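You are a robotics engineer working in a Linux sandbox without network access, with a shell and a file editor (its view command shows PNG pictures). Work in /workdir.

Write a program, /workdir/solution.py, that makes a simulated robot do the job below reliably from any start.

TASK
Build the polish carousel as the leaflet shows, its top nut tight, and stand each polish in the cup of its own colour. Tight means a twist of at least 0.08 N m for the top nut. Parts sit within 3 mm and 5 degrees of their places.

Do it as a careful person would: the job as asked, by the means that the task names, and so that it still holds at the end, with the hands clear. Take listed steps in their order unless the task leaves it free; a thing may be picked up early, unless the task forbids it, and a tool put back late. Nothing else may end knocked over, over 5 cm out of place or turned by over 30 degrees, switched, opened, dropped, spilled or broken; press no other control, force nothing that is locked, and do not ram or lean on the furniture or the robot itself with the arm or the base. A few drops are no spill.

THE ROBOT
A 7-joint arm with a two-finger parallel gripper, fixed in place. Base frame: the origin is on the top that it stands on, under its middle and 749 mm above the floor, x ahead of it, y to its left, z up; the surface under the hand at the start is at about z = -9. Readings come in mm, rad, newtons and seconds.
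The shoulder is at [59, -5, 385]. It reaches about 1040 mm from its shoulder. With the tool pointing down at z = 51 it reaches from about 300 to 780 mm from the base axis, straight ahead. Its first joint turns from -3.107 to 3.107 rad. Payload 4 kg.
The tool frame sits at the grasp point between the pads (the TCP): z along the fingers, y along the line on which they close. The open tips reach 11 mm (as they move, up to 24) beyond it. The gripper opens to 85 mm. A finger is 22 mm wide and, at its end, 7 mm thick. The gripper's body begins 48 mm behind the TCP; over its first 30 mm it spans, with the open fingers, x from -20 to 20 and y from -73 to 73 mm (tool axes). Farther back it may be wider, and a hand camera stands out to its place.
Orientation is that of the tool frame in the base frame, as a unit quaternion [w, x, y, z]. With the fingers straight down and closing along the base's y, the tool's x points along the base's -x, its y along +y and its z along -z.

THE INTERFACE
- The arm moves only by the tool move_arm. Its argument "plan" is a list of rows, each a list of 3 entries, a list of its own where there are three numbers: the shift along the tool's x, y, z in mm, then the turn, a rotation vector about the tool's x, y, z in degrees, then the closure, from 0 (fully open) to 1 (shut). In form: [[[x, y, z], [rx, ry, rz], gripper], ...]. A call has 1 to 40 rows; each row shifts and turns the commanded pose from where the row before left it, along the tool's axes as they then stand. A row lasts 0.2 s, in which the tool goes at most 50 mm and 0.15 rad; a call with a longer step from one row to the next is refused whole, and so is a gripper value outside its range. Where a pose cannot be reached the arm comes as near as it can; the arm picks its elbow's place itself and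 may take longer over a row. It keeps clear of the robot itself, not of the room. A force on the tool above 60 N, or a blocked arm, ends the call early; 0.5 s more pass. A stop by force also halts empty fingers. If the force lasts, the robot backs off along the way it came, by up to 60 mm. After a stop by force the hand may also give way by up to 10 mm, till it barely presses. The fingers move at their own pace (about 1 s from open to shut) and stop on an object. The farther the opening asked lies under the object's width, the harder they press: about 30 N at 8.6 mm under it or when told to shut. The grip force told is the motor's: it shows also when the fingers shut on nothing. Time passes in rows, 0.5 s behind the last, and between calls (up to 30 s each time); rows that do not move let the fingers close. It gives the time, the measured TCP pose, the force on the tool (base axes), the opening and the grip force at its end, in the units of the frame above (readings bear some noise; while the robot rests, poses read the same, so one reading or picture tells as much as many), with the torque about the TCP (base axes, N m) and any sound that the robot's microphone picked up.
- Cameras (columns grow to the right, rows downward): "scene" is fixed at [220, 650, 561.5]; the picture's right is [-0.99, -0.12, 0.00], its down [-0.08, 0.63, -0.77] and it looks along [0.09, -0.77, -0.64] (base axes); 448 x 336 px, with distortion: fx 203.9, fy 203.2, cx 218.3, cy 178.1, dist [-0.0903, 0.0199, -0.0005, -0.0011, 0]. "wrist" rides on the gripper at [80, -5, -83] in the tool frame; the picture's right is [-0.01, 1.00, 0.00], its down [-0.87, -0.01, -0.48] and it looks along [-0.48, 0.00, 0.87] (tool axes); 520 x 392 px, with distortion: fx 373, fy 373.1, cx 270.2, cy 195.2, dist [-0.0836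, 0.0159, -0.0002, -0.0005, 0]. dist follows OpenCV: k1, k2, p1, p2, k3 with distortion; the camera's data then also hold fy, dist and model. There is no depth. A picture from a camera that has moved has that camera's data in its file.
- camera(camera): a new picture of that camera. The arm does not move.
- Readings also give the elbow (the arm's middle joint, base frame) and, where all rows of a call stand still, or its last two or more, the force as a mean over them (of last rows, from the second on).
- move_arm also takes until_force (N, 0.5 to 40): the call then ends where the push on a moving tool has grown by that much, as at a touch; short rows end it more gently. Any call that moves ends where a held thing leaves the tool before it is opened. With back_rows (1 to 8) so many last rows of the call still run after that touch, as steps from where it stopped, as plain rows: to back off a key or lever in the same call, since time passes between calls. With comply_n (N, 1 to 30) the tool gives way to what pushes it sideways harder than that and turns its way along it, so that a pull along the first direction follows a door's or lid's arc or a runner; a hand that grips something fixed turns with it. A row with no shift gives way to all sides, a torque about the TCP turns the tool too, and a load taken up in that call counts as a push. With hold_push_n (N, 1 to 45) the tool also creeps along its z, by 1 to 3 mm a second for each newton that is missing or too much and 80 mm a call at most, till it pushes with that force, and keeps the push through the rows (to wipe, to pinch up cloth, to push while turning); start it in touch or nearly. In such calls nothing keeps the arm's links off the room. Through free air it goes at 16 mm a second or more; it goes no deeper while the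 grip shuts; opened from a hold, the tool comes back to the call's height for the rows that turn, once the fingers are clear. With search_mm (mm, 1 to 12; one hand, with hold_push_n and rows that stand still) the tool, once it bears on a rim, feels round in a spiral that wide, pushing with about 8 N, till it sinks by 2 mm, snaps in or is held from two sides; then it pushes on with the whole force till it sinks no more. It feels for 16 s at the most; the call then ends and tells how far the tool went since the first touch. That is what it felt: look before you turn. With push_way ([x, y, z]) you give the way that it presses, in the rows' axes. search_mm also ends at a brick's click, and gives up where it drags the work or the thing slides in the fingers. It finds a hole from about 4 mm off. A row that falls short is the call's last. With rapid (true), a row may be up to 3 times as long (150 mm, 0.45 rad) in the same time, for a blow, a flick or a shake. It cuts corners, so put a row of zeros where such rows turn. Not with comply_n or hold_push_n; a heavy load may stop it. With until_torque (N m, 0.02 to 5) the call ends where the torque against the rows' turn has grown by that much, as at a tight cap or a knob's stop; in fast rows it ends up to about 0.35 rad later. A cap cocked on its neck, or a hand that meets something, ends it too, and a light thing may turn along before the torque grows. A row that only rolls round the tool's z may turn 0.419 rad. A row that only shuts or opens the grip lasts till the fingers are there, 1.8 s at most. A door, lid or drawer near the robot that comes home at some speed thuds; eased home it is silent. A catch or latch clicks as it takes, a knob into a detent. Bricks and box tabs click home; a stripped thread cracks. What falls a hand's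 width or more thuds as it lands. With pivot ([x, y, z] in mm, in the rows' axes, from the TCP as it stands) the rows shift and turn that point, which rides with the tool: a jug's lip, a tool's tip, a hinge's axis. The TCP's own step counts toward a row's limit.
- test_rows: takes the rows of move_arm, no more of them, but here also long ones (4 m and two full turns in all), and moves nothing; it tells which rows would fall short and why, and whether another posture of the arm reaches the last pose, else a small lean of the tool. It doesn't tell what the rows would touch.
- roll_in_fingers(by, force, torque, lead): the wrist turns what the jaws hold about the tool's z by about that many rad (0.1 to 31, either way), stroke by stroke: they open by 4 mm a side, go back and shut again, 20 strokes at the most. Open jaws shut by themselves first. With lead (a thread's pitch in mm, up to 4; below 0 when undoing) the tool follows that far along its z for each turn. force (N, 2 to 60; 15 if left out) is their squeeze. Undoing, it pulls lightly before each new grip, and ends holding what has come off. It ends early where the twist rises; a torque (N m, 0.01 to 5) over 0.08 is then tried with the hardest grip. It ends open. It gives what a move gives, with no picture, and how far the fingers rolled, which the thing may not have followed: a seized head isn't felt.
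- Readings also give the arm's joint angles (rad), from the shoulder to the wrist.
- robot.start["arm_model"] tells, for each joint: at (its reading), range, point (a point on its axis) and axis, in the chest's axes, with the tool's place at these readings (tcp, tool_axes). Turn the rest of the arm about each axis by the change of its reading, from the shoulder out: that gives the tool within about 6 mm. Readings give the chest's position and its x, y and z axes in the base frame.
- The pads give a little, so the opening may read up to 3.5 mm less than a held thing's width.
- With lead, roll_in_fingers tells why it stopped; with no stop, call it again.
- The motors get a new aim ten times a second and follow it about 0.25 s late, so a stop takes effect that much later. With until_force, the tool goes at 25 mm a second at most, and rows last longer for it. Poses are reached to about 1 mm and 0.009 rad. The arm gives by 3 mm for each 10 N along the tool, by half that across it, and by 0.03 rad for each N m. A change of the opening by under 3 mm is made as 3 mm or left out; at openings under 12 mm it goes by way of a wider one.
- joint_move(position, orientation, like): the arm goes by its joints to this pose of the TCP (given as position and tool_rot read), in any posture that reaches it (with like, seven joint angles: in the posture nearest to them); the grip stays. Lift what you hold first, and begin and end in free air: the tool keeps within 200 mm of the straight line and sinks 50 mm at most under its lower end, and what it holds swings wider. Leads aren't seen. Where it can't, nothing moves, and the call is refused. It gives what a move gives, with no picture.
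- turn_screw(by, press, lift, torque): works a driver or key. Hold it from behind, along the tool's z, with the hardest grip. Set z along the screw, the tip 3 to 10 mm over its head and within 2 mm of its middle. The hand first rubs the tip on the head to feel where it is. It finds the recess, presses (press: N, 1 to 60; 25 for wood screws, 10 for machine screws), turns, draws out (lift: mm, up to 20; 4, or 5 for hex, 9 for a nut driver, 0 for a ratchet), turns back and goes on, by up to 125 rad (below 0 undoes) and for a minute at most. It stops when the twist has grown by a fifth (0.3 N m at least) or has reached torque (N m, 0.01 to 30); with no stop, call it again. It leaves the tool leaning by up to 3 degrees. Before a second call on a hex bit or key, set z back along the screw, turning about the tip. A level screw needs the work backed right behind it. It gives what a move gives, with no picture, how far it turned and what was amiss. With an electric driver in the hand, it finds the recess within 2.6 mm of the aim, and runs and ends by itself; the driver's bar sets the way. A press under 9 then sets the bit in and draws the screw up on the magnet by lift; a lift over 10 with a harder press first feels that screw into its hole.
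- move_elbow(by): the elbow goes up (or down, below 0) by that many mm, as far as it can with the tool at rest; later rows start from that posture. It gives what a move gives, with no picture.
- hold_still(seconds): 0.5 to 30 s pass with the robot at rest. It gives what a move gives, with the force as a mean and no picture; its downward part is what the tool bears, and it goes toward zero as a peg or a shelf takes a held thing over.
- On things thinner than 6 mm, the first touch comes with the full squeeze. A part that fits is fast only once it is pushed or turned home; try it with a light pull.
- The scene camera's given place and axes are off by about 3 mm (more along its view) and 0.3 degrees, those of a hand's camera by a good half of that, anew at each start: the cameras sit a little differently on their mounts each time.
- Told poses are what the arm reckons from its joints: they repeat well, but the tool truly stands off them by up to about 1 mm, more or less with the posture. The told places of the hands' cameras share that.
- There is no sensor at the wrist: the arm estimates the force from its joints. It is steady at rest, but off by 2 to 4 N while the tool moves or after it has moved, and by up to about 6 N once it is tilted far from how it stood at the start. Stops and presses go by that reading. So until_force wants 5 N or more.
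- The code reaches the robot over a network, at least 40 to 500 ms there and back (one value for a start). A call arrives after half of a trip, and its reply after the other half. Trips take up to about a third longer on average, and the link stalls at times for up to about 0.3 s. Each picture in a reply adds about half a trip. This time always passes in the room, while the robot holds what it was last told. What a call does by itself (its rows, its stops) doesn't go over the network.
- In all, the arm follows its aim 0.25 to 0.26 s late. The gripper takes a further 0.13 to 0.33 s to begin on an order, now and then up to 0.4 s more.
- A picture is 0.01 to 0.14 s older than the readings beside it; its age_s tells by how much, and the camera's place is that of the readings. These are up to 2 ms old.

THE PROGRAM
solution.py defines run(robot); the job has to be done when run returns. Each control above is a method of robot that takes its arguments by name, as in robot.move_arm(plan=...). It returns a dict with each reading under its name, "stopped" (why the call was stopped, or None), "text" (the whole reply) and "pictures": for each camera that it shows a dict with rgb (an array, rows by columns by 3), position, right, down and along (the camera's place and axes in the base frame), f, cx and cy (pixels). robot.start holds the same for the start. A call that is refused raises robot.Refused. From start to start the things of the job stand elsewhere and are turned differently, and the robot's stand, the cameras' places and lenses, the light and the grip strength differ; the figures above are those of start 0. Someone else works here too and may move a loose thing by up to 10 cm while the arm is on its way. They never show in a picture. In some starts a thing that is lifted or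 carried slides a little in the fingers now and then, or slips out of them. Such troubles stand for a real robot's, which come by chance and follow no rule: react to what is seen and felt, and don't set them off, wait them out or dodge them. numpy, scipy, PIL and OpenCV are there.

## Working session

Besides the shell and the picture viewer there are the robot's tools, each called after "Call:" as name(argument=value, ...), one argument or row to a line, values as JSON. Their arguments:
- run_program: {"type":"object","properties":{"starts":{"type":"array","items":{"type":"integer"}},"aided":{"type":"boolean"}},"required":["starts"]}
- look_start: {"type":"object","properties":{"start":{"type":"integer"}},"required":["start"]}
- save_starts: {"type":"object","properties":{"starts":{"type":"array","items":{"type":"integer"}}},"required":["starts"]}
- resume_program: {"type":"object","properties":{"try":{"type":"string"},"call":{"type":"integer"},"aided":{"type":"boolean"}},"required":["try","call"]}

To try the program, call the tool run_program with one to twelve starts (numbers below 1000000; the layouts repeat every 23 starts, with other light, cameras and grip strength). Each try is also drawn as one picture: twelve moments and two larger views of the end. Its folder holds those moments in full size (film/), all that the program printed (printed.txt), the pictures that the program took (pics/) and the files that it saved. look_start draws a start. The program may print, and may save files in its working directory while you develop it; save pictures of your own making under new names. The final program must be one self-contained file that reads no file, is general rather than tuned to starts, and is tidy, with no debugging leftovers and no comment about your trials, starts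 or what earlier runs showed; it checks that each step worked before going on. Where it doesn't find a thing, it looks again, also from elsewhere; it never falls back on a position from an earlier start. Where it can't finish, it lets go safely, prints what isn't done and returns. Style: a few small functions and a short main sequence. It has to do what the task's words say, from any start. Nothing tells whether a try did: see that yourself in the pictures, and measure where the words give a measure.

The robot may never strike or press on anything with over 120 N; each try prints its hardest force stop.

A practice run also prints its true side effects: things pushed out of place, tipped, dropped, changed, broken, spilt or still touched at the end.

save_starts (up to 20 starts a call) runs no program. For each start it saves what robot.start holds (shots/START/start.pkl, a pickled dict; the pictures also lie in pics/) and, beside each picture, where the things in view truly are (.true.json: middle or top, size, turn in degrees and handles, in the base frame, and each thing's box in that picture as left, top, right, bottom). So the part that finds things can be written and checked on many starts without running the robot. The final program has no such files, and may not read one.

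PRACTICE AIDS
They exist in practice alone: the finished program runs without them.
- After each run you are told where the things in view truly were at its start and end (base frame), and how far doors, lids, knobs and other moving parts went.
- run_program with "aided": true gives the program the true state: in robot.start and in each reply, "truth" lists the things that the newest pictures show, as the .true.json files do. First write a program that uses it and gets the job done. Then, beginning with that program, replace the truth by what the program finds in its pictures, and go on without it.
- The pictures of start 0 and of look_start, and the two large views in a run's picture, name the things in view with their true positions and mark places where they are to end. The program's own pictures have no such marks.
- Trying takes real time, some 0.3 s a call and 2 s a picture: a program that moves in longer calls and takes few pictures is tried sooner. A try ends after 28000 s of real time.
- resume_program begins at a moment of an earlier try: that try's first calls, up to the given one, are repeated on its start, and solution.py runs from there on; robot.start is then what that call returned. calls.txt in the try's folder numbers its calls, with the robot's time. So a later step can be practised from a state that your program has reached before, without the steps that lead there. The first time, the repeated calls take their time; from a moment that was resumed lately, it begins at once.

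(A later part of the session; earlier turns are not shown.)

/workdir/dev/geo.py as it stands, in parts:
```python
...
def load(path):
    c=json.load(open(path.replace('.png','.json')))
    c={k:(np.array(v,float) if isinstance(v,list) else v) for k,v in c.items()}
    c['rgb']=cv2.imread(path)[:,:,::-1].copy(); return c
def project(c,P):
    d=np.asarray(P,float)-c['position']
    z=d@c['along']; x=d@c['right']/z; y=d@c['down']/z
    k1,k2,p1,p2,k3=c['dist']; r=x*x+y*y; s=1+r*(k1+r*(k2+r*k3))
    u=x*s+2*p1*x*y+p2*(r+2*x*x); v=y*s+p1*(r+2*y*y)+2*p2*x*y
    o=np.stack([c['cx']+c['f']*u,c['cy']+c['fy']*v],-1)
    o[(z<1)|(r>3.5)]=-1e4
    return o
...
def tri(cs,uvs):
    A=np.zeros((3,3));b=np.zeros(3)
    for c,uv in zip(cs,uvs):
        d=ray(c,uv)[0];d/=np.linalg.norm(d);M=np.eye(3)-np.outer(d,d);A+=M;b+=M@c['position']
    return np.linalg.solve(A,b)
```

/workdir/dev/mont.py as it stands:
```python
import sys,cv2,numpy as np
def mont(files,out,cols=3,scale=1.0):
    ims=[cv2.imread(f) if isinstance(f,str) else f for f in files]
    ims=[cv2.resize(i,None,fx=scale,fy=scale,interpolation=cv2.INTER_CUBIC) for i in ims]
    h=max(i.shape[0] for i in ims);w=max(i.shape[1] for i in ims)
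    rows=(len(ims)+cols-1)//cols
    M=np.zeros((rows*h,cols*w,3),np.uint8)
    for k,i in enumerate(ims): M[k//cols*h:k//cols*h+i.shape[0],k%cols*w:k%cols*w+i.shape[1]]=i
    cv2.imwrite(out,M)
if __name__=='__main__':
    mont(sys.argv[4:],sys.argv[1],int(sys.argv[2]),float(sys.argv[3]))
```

View /workdir/tmp/a.png

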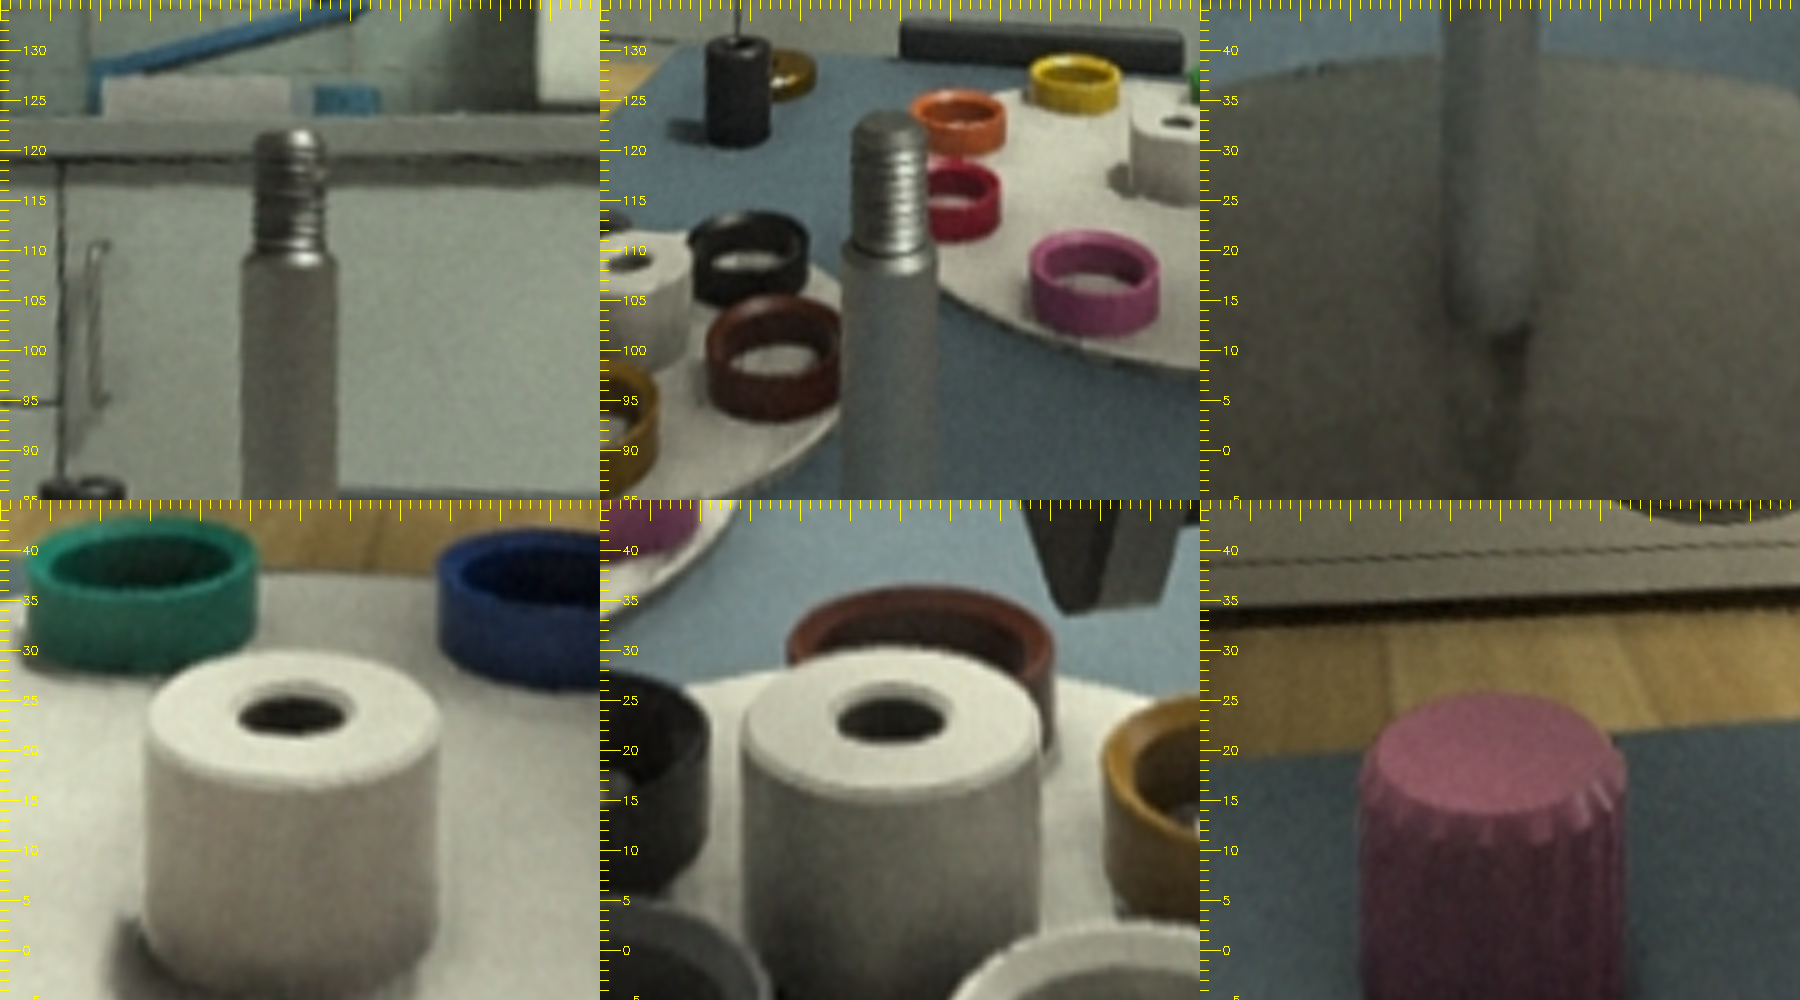

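```bash
cd /workdir; cat > tmp/o.py <<'E'
import sys;sys.path.insert(0,'dev')
from geo import *; from mont import mont
S=pickle.load(open('runs/005_start22/shots.pkl','rb'))
def top(c,c0,z,w,res,yaw=0,tick=5,hh=None):
    hh=hh or w
    U,V=np.meshgrid(np.arange(-w,w,res),np.arange(hh,-hh,-res));a=np.radians(yaw)
    P=np.r_[c0,z]+U[...,None]*[np.cos(a),np.sin(a),0]+V[...,None]*[-np.sin(a),np.cos(a),0]
    uv=project(c,P).astype(np.float32); o=cv2.remap(c['rgb'],uv[...,0],uv[...,1],cv2.INTER_CUBIC)[:,:,::-1].copy()
    return o
R='runs/004_start22/pics/'
a=top(load(R+'005_wrist.png'),[526,242],3,450,.5,83,hh=250)
b=top(load(R+'040_wrist.png'),[526,242],3,450,.5,83,hh=250)
c=top(S[8]['pictures']['wrist'],[526,242],3,450,.5,83,hh=250)
b[:,:700]=c[:,:700]
mont([a,b],'tmp/a.png',1,1)
# leaflet corners
f=lambda x,y,i,j:[519-(x-650*i)/1.25,391-(y-490*j)/1.25]
L={k:load(R+f'{k:03d}_wrist.png') for k in (10,14,19,12,17,21,7)}
a=np.radians(83);M=np.array([[np.cos(a),np.sin(a),0],[-np.sin(a),np.cos(a),0],[0,0,1]])
g=lambda x,y:[(x-1248)/1.2,(y-940)/1.2]
for n,p in dict(tl=tri([L[10],L[19],L[7]],[f(259,66,0,0),f(1301,84,2,0),g(1722,1340)]),bl=tri([L[10],L[19],L[7]],[f(272,405,0,0),f(1304,417,2,0),g(1708,1094)]),br=tri([L[14],L[19],L[7]],[f(1295,412,1,0),f(1795,436,2,0),g(1341,1096)])).items(): print(n,M@(p-[526,242,3]))
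E
python3 tmp/o.py
```

```text
tl [-151.74162321  379.29078648  249.88731618]
bl [-153.49964064  224.19630681  -14.51525457]
br [270.75097196 207.3844731  -15.4077414 ]
```

View /workdir/tmp/a.png

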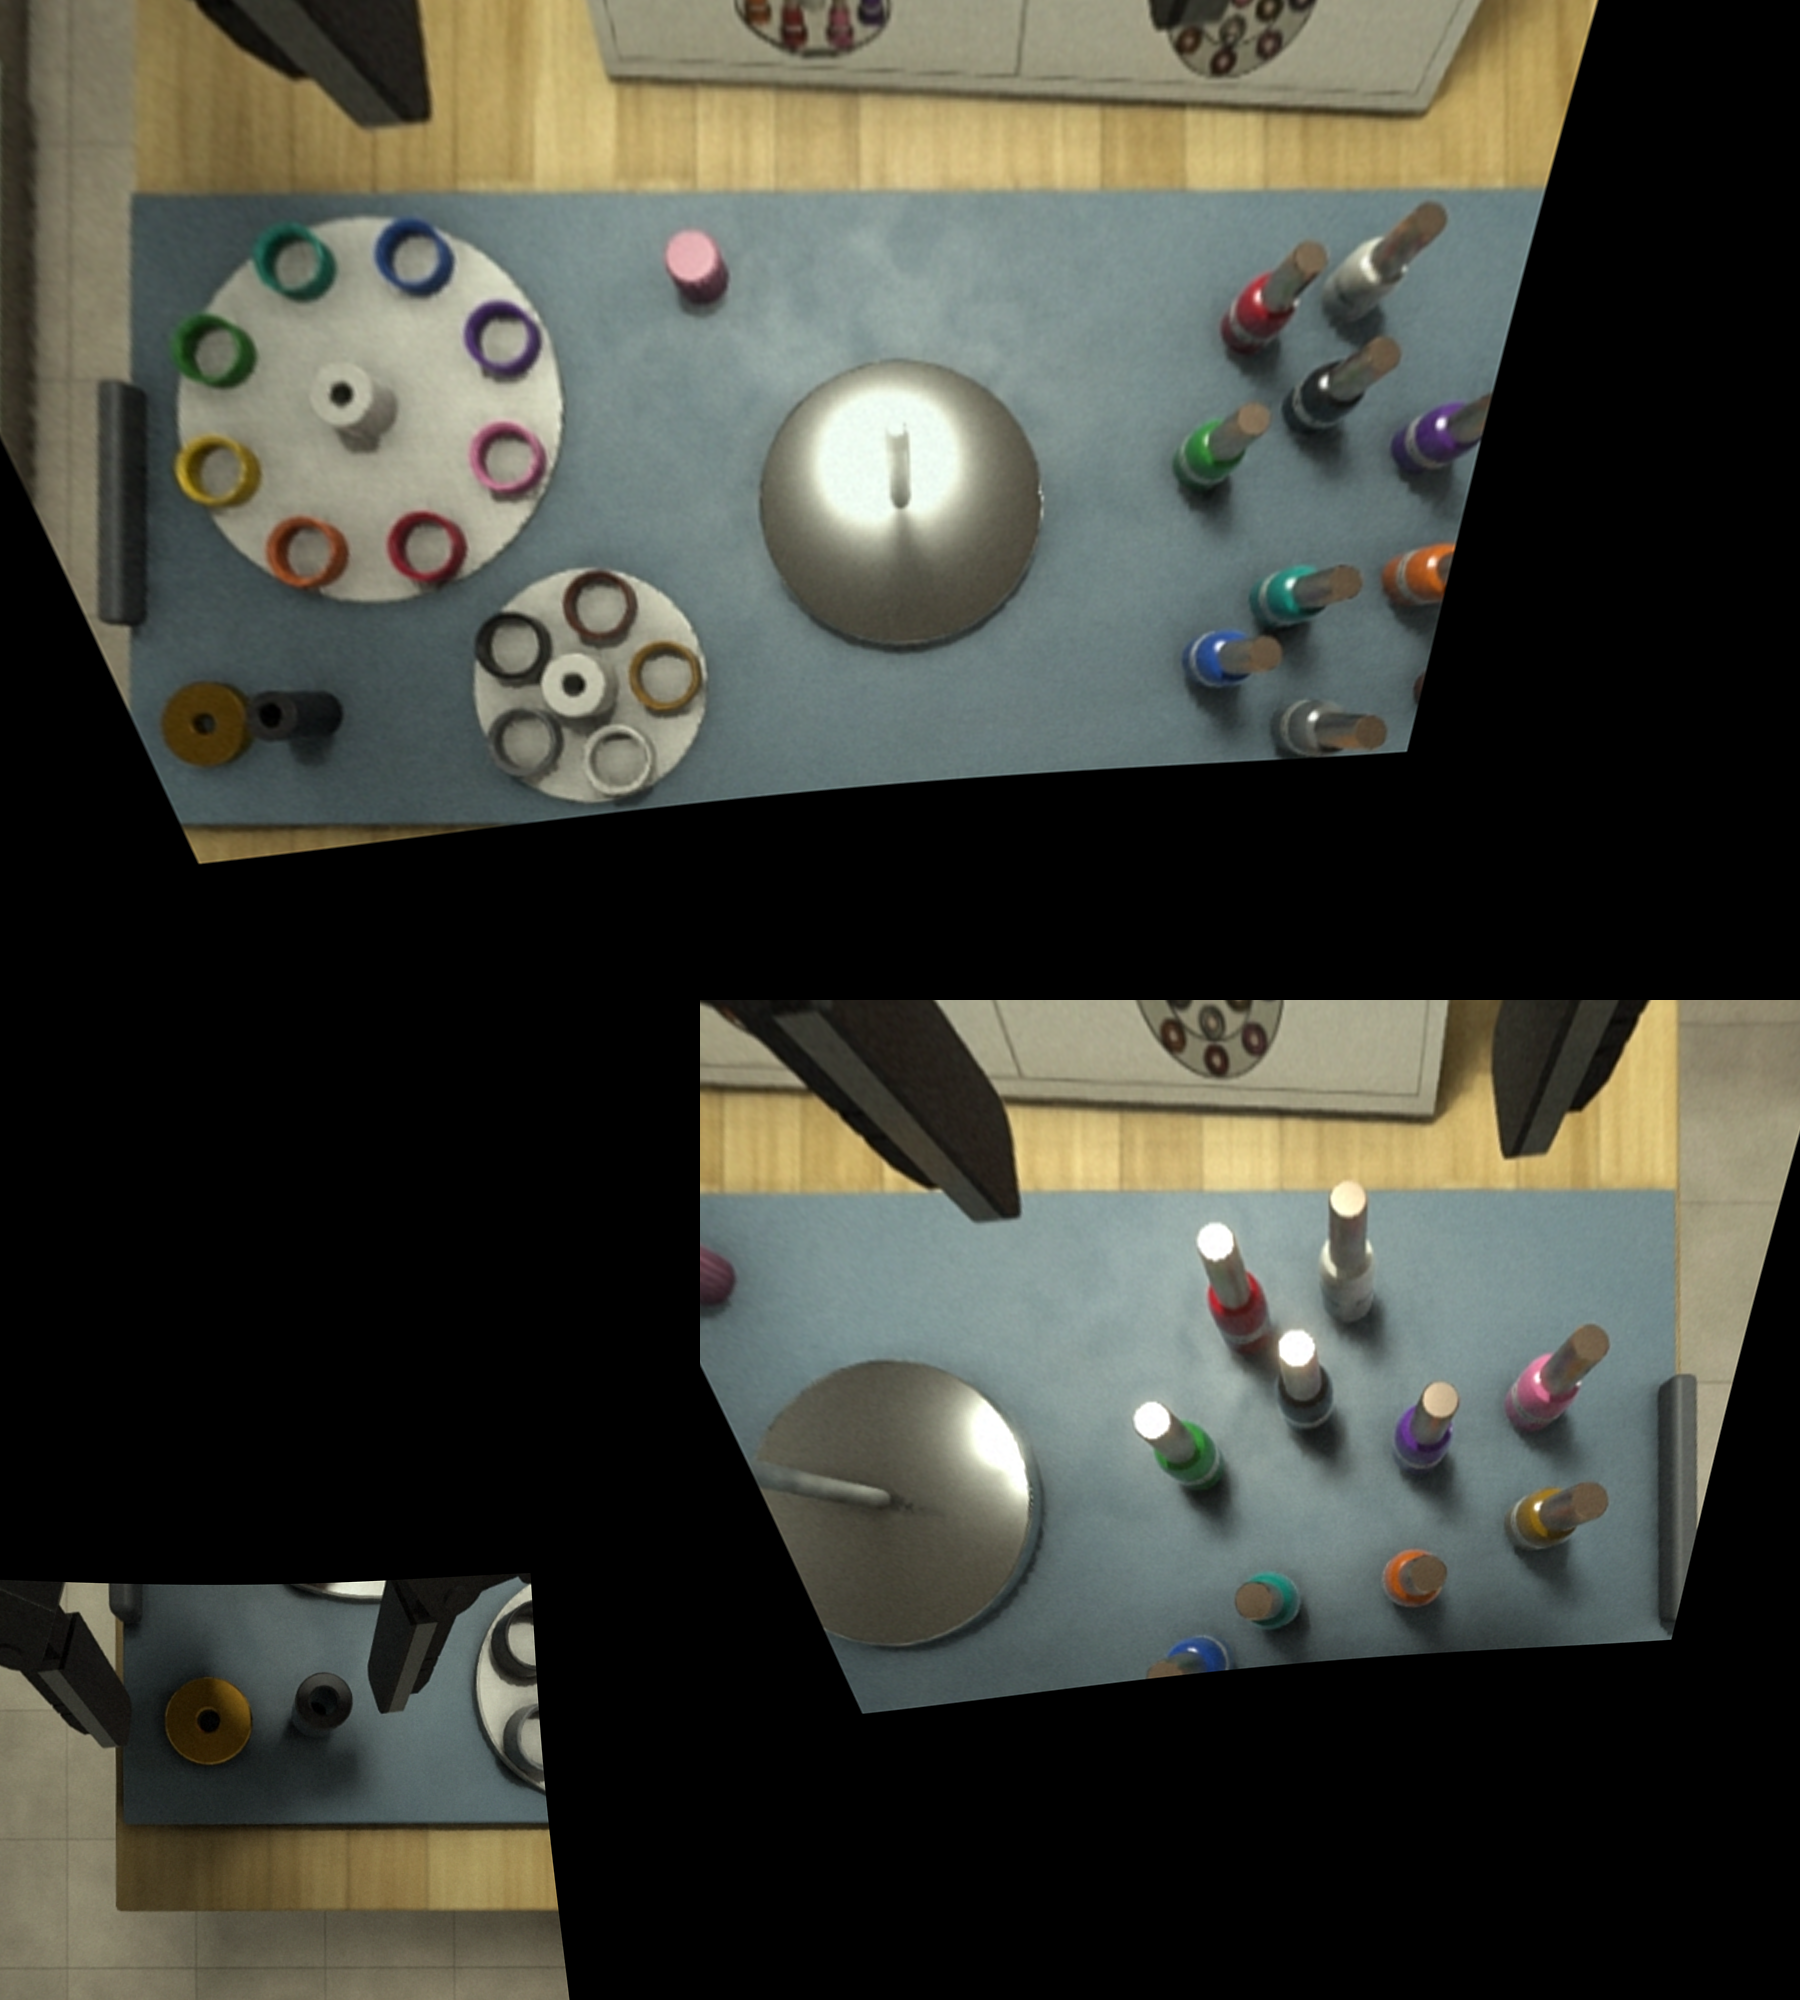

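```bash
cd /workdir; cat > dev/zoom.py <<'E'
from geo import *
def ticks(o,w,z0,z1,res):
    for z in range(int(z0),int(z1)):
        cv2.line(o,(0,int((z1-z)/res)),(20 if z%5==0 else 8,int((z1-z)/res)),(0,255,255))
        if z%5==0: cv2.putText(o,str(z),(22,int((z1-z)/res)+4),0,.4,(0,255,255))
    for u in range(-w,w): cv2.line(o,(int((u+w)/res),0),(int((u+w)/res),20 if u%5==0 else 8),(0,255,255))
    return o
def side(c,c0,w=30,z0=-5,z1=45,res=.1):
    c0=np.array(c0,float); d=np.r_[c0[:2]-c['position'][:2],0]; d/=np.linalg.norm(d); t=np.array([d[1],-d[0],0])
    U,Z=np.meshgrid(np.arange(-w,w,res),np.arange(z1,z0,-res))
    P=c0+U[...,None]*t+Z[...,None]*[0,0,1]
    uv=project(c,P).astype(np.float32); o=cv2.remap(c['rgb'],uv[...,0],uv[...,1],cv2.INTER_CUBIC)[:,:,::-1].copy()
    return ticks(o,w,z0,z1,res)
def top(c,c0,w=25,res=.1):
    U,V=np.meshgrid(np.arange(-w,w,res),np.arange(w,-w,-res))
    P=np.array(c0,float)+np.stack([U,V,U*0],-1)
    uv=project(c,P).astype(np.float32); o=cv2.remap(c['rgb'],uv[...,0],uv[...,1],cv2.INTER_CUBIC)[:,:,::-1].copy()
    return ticks(o,w,-w,w,res)
E
cat > tmp/o.py <<'E'
import sys;sys.path.insert(0,'dev')
from zoom import *; from mont import mont
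S=pickle.load(open('runs/005_start22/shots.pkl','rb'));W=lambda i:S[i]['pictures']['wrist']
R='runs/004_start22/pics/';L=lambda k:load(R+f'{k:03d}_wrist.png')
e=lambda a:np.array([np.cos(np.radians(a)),np.sin(np.radians(a)),0])
mont([side(L(21),[460,424,3],25,-15,85,.2),side(L(21),[450,476,3],25,-15,85,.2),side(L(25),[524,392,3],25,-15,85,.2),side(W(11),[446,-15,3]+76*e(18),25,-20,30,.1),top(L(30),[446,-15,17]+76*e(18)),],'tmp/a.png',5,1)
a=np.hstack([side(L(21),[460,424,3],25,-15,85,.2),side(L(21),[450,476,3],25,-15,85,.2),side(W(11),[446,-15,3]+76*e(18),25,-20,30,.1),top(L(30),[446,-15,17]+76*e(18))])
b=np.hstack([top(W(7),[596,77,17]+39*e(90)),top(W(8),[592,-113,12]),top(W(5),[526,242,127])])
cv2.imwrite('tmp/a.png',np.vstack([a,b]))
from scipy.spatial.distance import pdist
for s in range(23):
    t=json.load(open(f'shots/{s}/pics/000_scene.true.json'))['things'];P=np.array([x['centre'][:2] for x in t if 'polish' in x['name']]);r=np.hypot(P[:,0]-60,P[:,1])
    print(s,len(P),round(pdist(P).min()),round(r.min()),round(r.max()),end=' | ')
E
python3 tmp/o.py
```

```text
0 13 38 289 533 | 1 13 46 279 531 | 2 13 42 292 517 | 3 13 37 293 518 | 4 13 50 319 524 | 5 13 39 555 817 | 6 13 46 292 533 | 7 13 39 259 498 | 8 13 40 291 528 | 9 13 50 540 786 | 10 13 43 564 828 | 11 13 43 534 791 | 12 13 41 530 787 | 13 13 45 564 838 | 14 13 41 294 535 | 15 13 40 532 794 | 16 13 41 340 550 | 17 13 41 269 471 | 18 13 40 278 502 | 19 13 41 267 499 | 20 13 42 305 520 | 21 13 37 545 802 | 22 13 45 583 844 | 
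```

View /workdir/tmp/a.png

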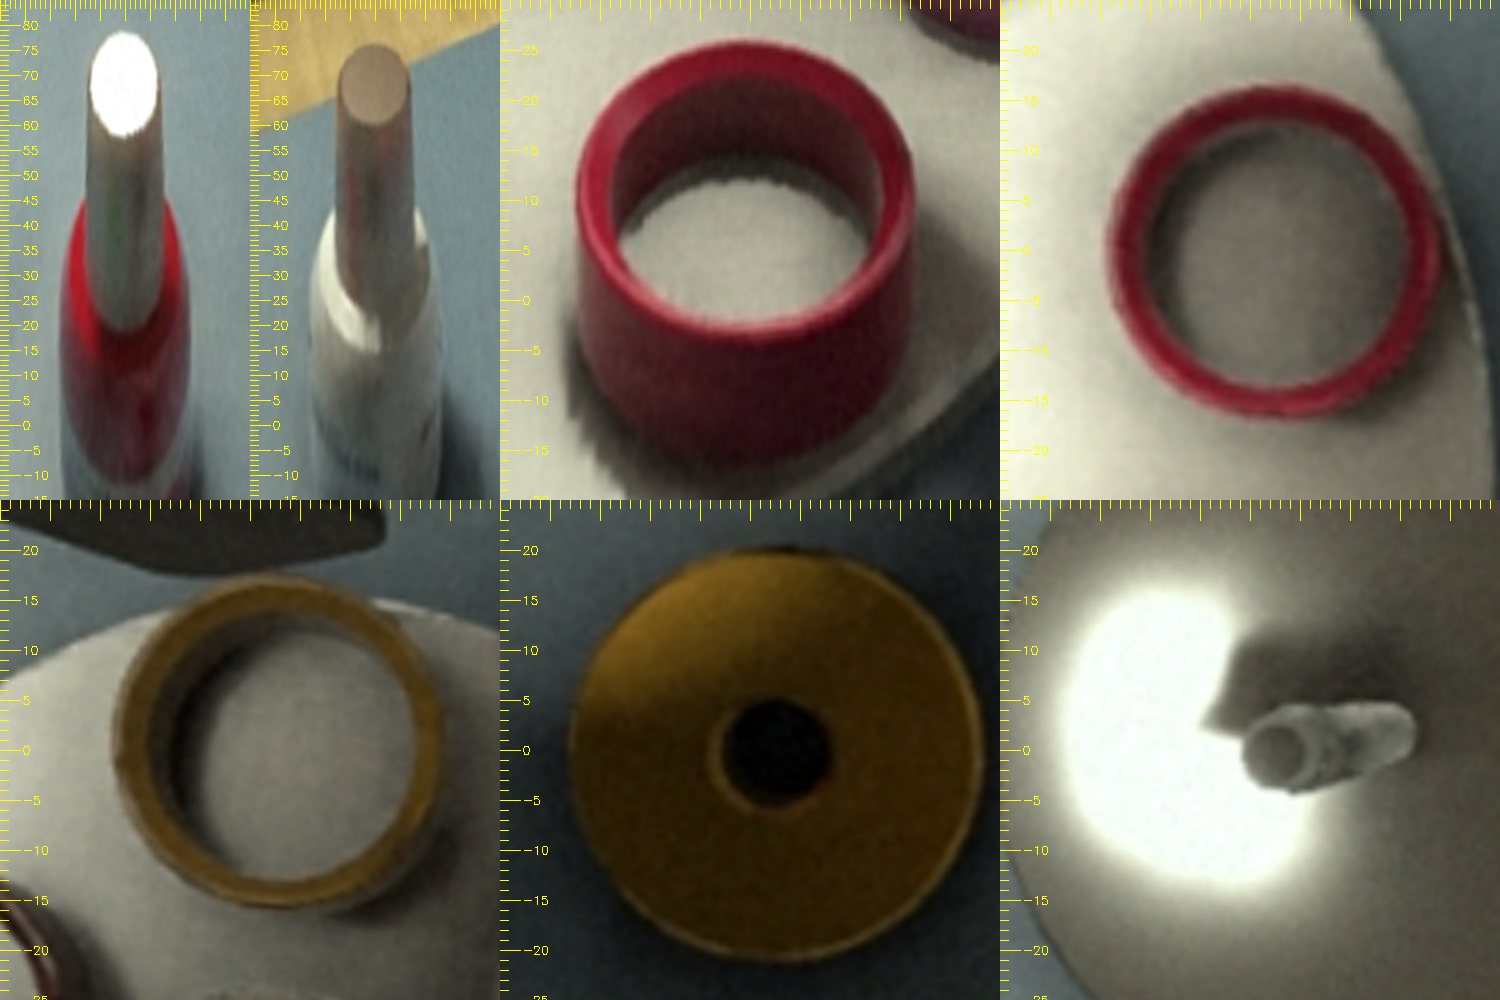

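```bash
cd /workdir; mkdir -p src; cat > src/10_head.py <<'E'
"""Builds the polish carousel and stands each polish in the cup of its colour (mm, rad, N)."""
from dataclasses import dataclass, replace

import cv2
import numpy as np
from scipy.ndimage import map_coordinates
from scipy.optimize import linear_sum_assignment
from scipy.spatial.transform import Rotation

UP = np.array([0., 0., 1.])
ALL, NEAR, FAR = 0, 1, -1


@dataclass(frozen=True)
class Shape:
    """A round part. rims: (radius, height, side that shows); walls: (r0, h0, r1, h1)."""
    name: str
    radius: float
    height: float
    rims: tuple
    walls: tuple = ()
    cups: tuple = ()
    cup_circle: float = 0.


CUP = Shape('cup', 16.7, 14, ((16.7, 14, FAR), (16.7, 4, NEAR), (13.6, 12, NEAR), (13.6, 4, FAR)))
FOOT = Shape('foot', 70, 8, ((69.5, 8, ALL),))
POST = Shape('post', 5, 124, ((3.5, 124, ALL),), ((5, 20, 5, 60), (5, 60, 5, 110), (4, 113, 4, 123)))
BEARING = Shape('bearing', 21, 9, ((21, 9, FAR), (21, 0, NEAR), (5.5, 8, NEAR)))
SLEEVE = Shape('sleeve', 12, 34, ((12, 34, ALL), (12, 0, NEAR), (5.5, 33, ALL)), ((12, 0, 12, 34),))
NUT = Shape('nut', 13.5, 22, ((12, 22, ALL), (13.3, 0, NEAR)), ((13.3, 0, 13.3, 20),))
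LARGE = Shape('large tier', 96, 26, ((96, 4, ALL), (15, 26, ALL), (5.5, 25, ALL)), (),
              ('red', 'pink', 'purple', 'blue', 'teal', 'green', 'yellow', 'orange'), 78)
SMALL = Shape('small tier', 58, 26, ((58, 4, ALL), (15, 26, ALL), (5.5, 25, ALL)), (),
              ('white', 'gold', 'brown', 'black', 'grey'), 40)
BOTTLE = Shape('polish', 13, 71, ((7.2, 71, ALL), (12.7, 1, NEAR), (13, 27, FAR)),
               ((13, 2, 13, 27), (8.2, 38, 7.5, 70)))
BOARD_HALF = np.array([388., 158.])
E
cat > src/20_vision.py <<'E'


def unit(v):
    return v / np.maximum(np.linalg.norm(v, axis=-1, keepdims=True), 1e-9)


def heading(angle):
    return np.stack([np.cos(angle), np.sin(angle), np.zeros_like(angle)], -1)


def turned(vector):
    return Rotation.from_rotvec(vector).as_matrix()


@dataclass(eq=False)
class Thing:
    """A part at a pose: the middle of its underside, and its axes as columns."""
    shape: Shape
    foot: np.ndarray
    axes: np.ndarray
    score: float = 0.

    def cup_feet(self):
        count = len(self.shape.cups)
        return self.foot + self.shape.cup_circle * heading(np.arange(count) * 2 * np.pi / max(count, 1)) @ self.axes.T


class View:
    """A picture with its camera's geometry."""

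    def __init__(self, picture):
        self.place = np.array(picture['position'], float)
        self.axes = np.array([picture['right'], picture['down'], picture['along']], float).T
        self.focal = np.array([picture['f'], picture.get('fy', picture['f'])])
        self.centre = np.array([picture['cx'], picture['cy']])
        self.dist = np.array(picture.get('dist', np.zeros(5)), float)
        self.rgb = cv2.GaussianBlur(np.asarray(picture['rgb'], np.float32), (0, 0), .7)
        self.tone = np.log(self.rgb + 25)
        self.free = np.zeros(self.rgb.shape[:2], np.uint8)
        self.free[3:-3, 3:-3] = 1
        soft = cv2.GaussianBlur(self.tone, (0, 0), .8)
        slope = (cv2.Sobel(soft, -1, 1, 0) + 1j * cv2.Sobel(soft, -1, 0, 1)) / 8
        self.edges = (slope ** 2).sum(-1) / ((abs(slope) ** 2).sum(-1) + .05 ** 2)

    def project(self, points):
        local = (points - self.place) @ self.axes
        x, y = np.moveaxis(local[..., :2] / np.maximum(local[..., 2:], 1), -1, 0)
        k1, k2, p1, p2, k3 = self.dist
        r2 = np.minimum(x * x + y * y, 3.5)
        scale = 1 + r2 * (k1 + r2 * (k2 + r2 * k3)) + 2 * (p1 * y + p2 * x) * (r2 < 3.5)
        return np.stack([x * scale + p2 * r2, y * scale + p1 * r2], -1) * self.focal + self.centre

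    def nearest(self, pixels):
        """Index of the nearest pixels; those outside land on the border, which is never free."""
        index = np.clip(np.rint(pixels), 0, np.array(self.free.shape[::-1]) - 1).astype(int)
        return index[..., 1], index[..., 0]

    def colours(self, points):
        """The colours at those of the points that are in view."""
        index = self.nearest(self.project(points))
        return self.rgb[index][self.free[index] > 0]


def outline(shape, feet, axis, view, spacing):
    """Edge points of a shape at each foot: points, pixels, normals in the picture, lengths in view."""
    feet = np.atleast_2d(feet)[:, None]
    to_camera = view.place - feet
    to_camera = to_camera - (to_camera @ axis)[..., None] * axis + 1e-6
    away = np.linalg.norm(to_camera, axis=-1, keepdims=True)
    front = to_camera / away
    side = np.cross(axis, front)
    points, steps = [], []
    for radius, height, shown in shape.rims:
        count = int(np.clip(2 * np.pi * radius / spacing, 12, 240 / spacing))
        angle = np.arange(count)[:, None] * 2 * np.pi / count
        visible = shown * (away * np.cos(angle) - radius) >= 0
        points.append(feet + height * axis + radius * (np.cos(angle) * front + np.sin(angle) * side))
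        steps.append((np.cos(angle) * side - np.sin(angle) * front) * visible * 2 * np.pi * radius / count)
    for r0, h0, r1, h1 in shape.walls:
        count = max(3, int((h1 - h0) / spacing / 2))
        share = (np.arange(count)[:, None] + .5) / count
        cosine = np.minimum(r0 / away, 1)
        for sign in (-1, 1):
            out = cosine * front + sign * np.sqrt(1 - cosine ** 2) * side
            points.append(feet + (h0 + share * (h1 - h0)) * axis + (r0 + share * (r1 - r0)) * out)
            steps.append(np.ones((count, 1)) * (cosine < 1) * axis * (h1 - h0) / count)
    points, steps = np.concatenate(points, 1), np.concatenate(steps, 1)
    pixels = view.project(points)
    along = (view.project(points + .01 * steps) - pixels) * 100
    return points, pixels, unit(along)[..., ::-1] * [1, -1], np.linalg.norm(along, axis=-1)


def match(views, shape, feet, axis=UP):
    """How well the pictures' edges follow the shape at each foot, from about 0 to 1."""
    total, seen, whole = 0., 0., 0.
    for view in views:
        _, pixels, normals, lengths = outline(shape, feet, axis, view, 4.)
        index = view.nearest(pixels)
        agreement = (view.edges[index] * (normals[..., 0] - 1j * normals[..., 1]) ** 2).real
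        weights = lengths * view.free[index] / lengths.sum(1, keepdims=True).clip(1e-9)
        total, seen = total + (agreement * weights).sum(1), seen + weights.sum(1)
    return total / np.maximum(seen, .6)


def edge_offsets(view, thing, reach):
    """For the thing's outline: points, normals, pixels to the nearest edge, weights, share found."""
    pieces = [outline(thing.shape, thing.foot, thing.axes[:, 2], view, 1.5)]
    if thing.shape.cups:
        pieces.append(outline(CUP, thing.cup_feet(), thing.axes[:, 2], view, 2.5))
    keep = [(piece[3] > .2) & (view.free[view.nearest(piece[1])] > 0) for piece in pieces]
    points, pixels, normals, lengths = (np.concatenate([p[i][k] for p, k in zip(pieces, keep)]) for i in range(4))
    offsets = np.arange(-reach - 1, reach + 1.1, .5)
    probes = pixels[:, None] + offsets[:, None] * normals[:, None]
    profile = np.stack([map_coordinates(view.rgb[..., c], [probes[..., 1], probes[..., 0]], order=1, mode='nearest')
                        for c in range(3)], -1)
    slope = np.linalg.norm((profile[:, 2:] - profile[:, :-2]) / (profile.mean(1, keepdims=True) + 25), axis=-1)
    left, middle, right = slope[:, :-2], slope[:, 1:-1], slope[:, 2:]
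    peaks = offsets[2:-2] + .25 * (right - left) / np.maximum(2 * middle - left - right, 1e-6)
    strength = middle * (middle >= left) * (middle > right)
    best = np.arange(len(points)), (strength * np.exp(-(offsets[2:-2] / reach) ** 2)).argmax(1)
    trust = strength[best] ** 2 / (strength[best] ** 2 + .06 ** 2)
    return points, normals, np.clip(peaks[best], -reach, reach), trust, np.minimum(lengths, 3)


def fit(views, thing, freedom, reaches=(4, 3, 2, 1.5, 1.5)):
    """Moves a thing onto the pictures' edges. freedom: expected error of its shift and turn (base axes)."""
    freedom, moved = np.array(freedom, float), np.zeros(6)
    for reach in reaches:
        normal_matrix, pull, found, length = np.eye(6), -moved, 0., 1e-9
        for view in views:
            points, normals, offsets, trust, lengths = edge_offsets(view, thing, reach)
            motions = [np.broadcast_to(e, points.shape) for e in np.eye(3)]
            motions += [np.cross(e, points - thing.foot) for e in np.eye(3)]
            flow = (view.project(points + 1e-4 * np.array(motions)) - view.project(points)) * 1e4
            jacobian = (flow * normals).sum(-1) * freedom[:, None]
            weights = trust * lengths / (1 + (2 * offsets / reach) ** 2) ** 2
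            normal_matrix = normal_matrix + (jacobian * weights) @ jacobian.T
            pull = pull + jacobian @ (weights * offsets)
            found, length = found + weights.sum(), length + lengths.sum()
        step = np.linalg.solve(normal_matrix, pull)
        moved += step
        thing = replace(thing, foot=thing.foot + (step * freedom)[:3],
                        axes=turned((step * freedom)[3:]) @ thing.axes, score=found / length)
    return thing


def grid(centre, half, step, axes=np.eye(3)):
    """Points about a centre, out to half (x, y) along the axes."""
    x, y = np.meshgrid(*(np.arange(-(h // step), h // step + 1) * step for h in np.broadcast_to(half, 2)))
    return centre + x[..., None] * axes[:, 0] + y[..., None] * axes[:, 1]


def find_board(views):
    """The blue board: its middle, its axes (y to the back, the robot's side) and how plainly it shows."""
    step, best = 8., (-1., None, None)
    length, width = (2 * BOARD_HALF / step).astype(int) | 1
    for yaw in np.radians(np.arange(0, 180, 1.5)):
        axes = turned(yaw * UP)
        points = grid(np.zeros(3), 1100, step, axes)
        blue, seen = np.zeros((2,) + points.shape[:2])
        for view in views:
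            index = view.nearest(view.project(points))
            tint = view.tone[..., 1:].mean(-1) - view.tone[..., 0]
            blue += np.clip(tint[index] - np.median(tint), -.15, .25) * view.free[index]
            seen += view.free[index]
        sums = [[cv2.boxFilter(layer / np.maximum(seen, 1), -1, (length + more, width + more), normalize=False)
                 for more in (0, 8)] for layer in (blue, seen)]
        (inner, outer), (inner_seen, outer_seen) = sums
        score = inner / np.maximum(inner_seen, .8 * length * width)
        score -= (outer - inner) / np.maximum(outer_seen - inner_seen, 6 * (length + width))
        if score.max() > best[0]:
            best = score.max(), points.reshape(-1, 3)[score.argmax()], axes
    score, middle, axes = best
    return middle, axes if middle @ axes[:, 1] < 0 else axes * [-1, -1, 1], score
E
cat > dev/core.py <<'E'
import glob
for _f in sorted(glob.glob('/workdir/src/*.py')): exec(compile(open(_f).read(),_f,'exec'))
import json,pickle,time
from geo import load
from mont import mont
def draw(view,things,scale=2,im=None):
    if im is None:
        im=view.rgb[:,:,::-1].astype(np.uint8).copy(); im[view.free==0,2]=90
        im=cv2.resize(im,None,fx=scale,fy=scale,interpolation=cv2.INTER_CUBIC)
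    for t in things:
        pcs=[outline(t.shape,t.foot,t.axes[:,2],view,2)]
        if t.shape.cups: pcs.append(outline(CUP,t.cup_feet(),t.axes[:,2],view,3))
        for _,px,_,l in pcs:
            for p in px[l>0]:
                if abs(p).max()<2000: cv2.circle(im,tuple(np.rint(((p+.5)*scale-.5)*16).astype(int).tolist()),10,(0,255,0),-1,cv2.LINE_AA,4)
    return im
E
cat > tmp/o.py <<'E'
import sys;sys.path.insert(0,'dev')
from core import *
ims=[]
for s in range(23):
    v=View(load(f'shots/{s}/pics/000_scene.png'));t=time.time()
    m,A,sc=find_board([v])
    T=json.load(open(f'shots/{s}/pics/000_scene.true.json'))['things'];L=[x for x in T if x['name']=='large tier'][0]
    print(s,m.round(),round(sc,3),round(time.time()-t,1),(A.T@(L['centre']-m)).round(),round((L['yaw']-np.degrees(np.arctan2(A[1,0],A[0,0])))%360))
    im=v.rgb[:,:,::-1].astype(np.uint8).copy()
    P=m+np.array([[1,1,0],[1,-1,0],[-1,-1,0],[-1,1,0]])*np.r_[BOARD_HALF,0]@A.T
    cv2.polylines(im,[v.project(P).astype(np.int32)],True,(0,255,0));cv2.circle(im,tuple(v.project(m).astype(int).tolist()),2,(0,0,255));ims.append(im)
mont(ims,'tmp/a.png',6,.65)
E
python3 tmp/o.py
```

```text
0 [526. 119.   0.] 0.201 1.2 [-268.   44.   16.] 26
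1 [491. 167.   0.] 0.212 1.2 [-265.   50.   22.] 24
2 [529. 104.   0.] 0.195 1.1 [-261.   55.   21.] 24
3 [519.  21.   0.] 0.216 1.1 [-270.   46.   25.] 24
4 [524. 152.   0.] 0.162 1.1 [-260.   56.   19.] 25
5 [529. 182.   0.] 0.247 1.1 [-260.   44.   20.] 25
6 [537.  85.   0.] 0.181 1.1 [-270.   56.   24.] 25
7 [503.  87.   0.] 0.194 1.1 [-269.   47.   17.] 25
8 [527.  52.   0.] 0.211 1.1 [-264.   48.   18.] 26
9 [529. 179.   0.] 0.197 1.0 [-270.   48.   16.] 24
10 [531. 190.   0.] 0.223 1.1 [-263.   50.   18.] 25
11 [439. 340.   0.] 0.237 1.1 [-272.   42.   19.] 26
12 [525. 189.   0.] 0.218 1.0 [-262.   56.   20.] 24
13 [479. 330.   0.] 0.192 1.1 [-267.   52.   23.] 25
14 [513. 101.   0.] 0.181 1.0 [-261.   54.   24.] 24
15 [449. 316.   0.] 0.192 1.0 [-266.   53.   18.] 26
16 [402. 254.   0.] 0.183 1.0 [-445.   40.   19.] 25
17 [505.  38.   0.] 0.193 1.0 [-261.   55.   21.] 25
18 [488. 171.   0.] 0.211 1.0 [-269.   57.   22.] 25
19 [ 152. -473.    0.] 0.23 1.0 [-266.   46.   21.] 25
20 [462. 152.   0.] 0.194 1.0 [-348.   51.   22.] 24
21 [506. 220.   0.] 0.189 1.0 [-264.   53.   20.] 25
22 [539. 236.   0.] 0.225 1.1 [-261.   60.   16.] 26
```

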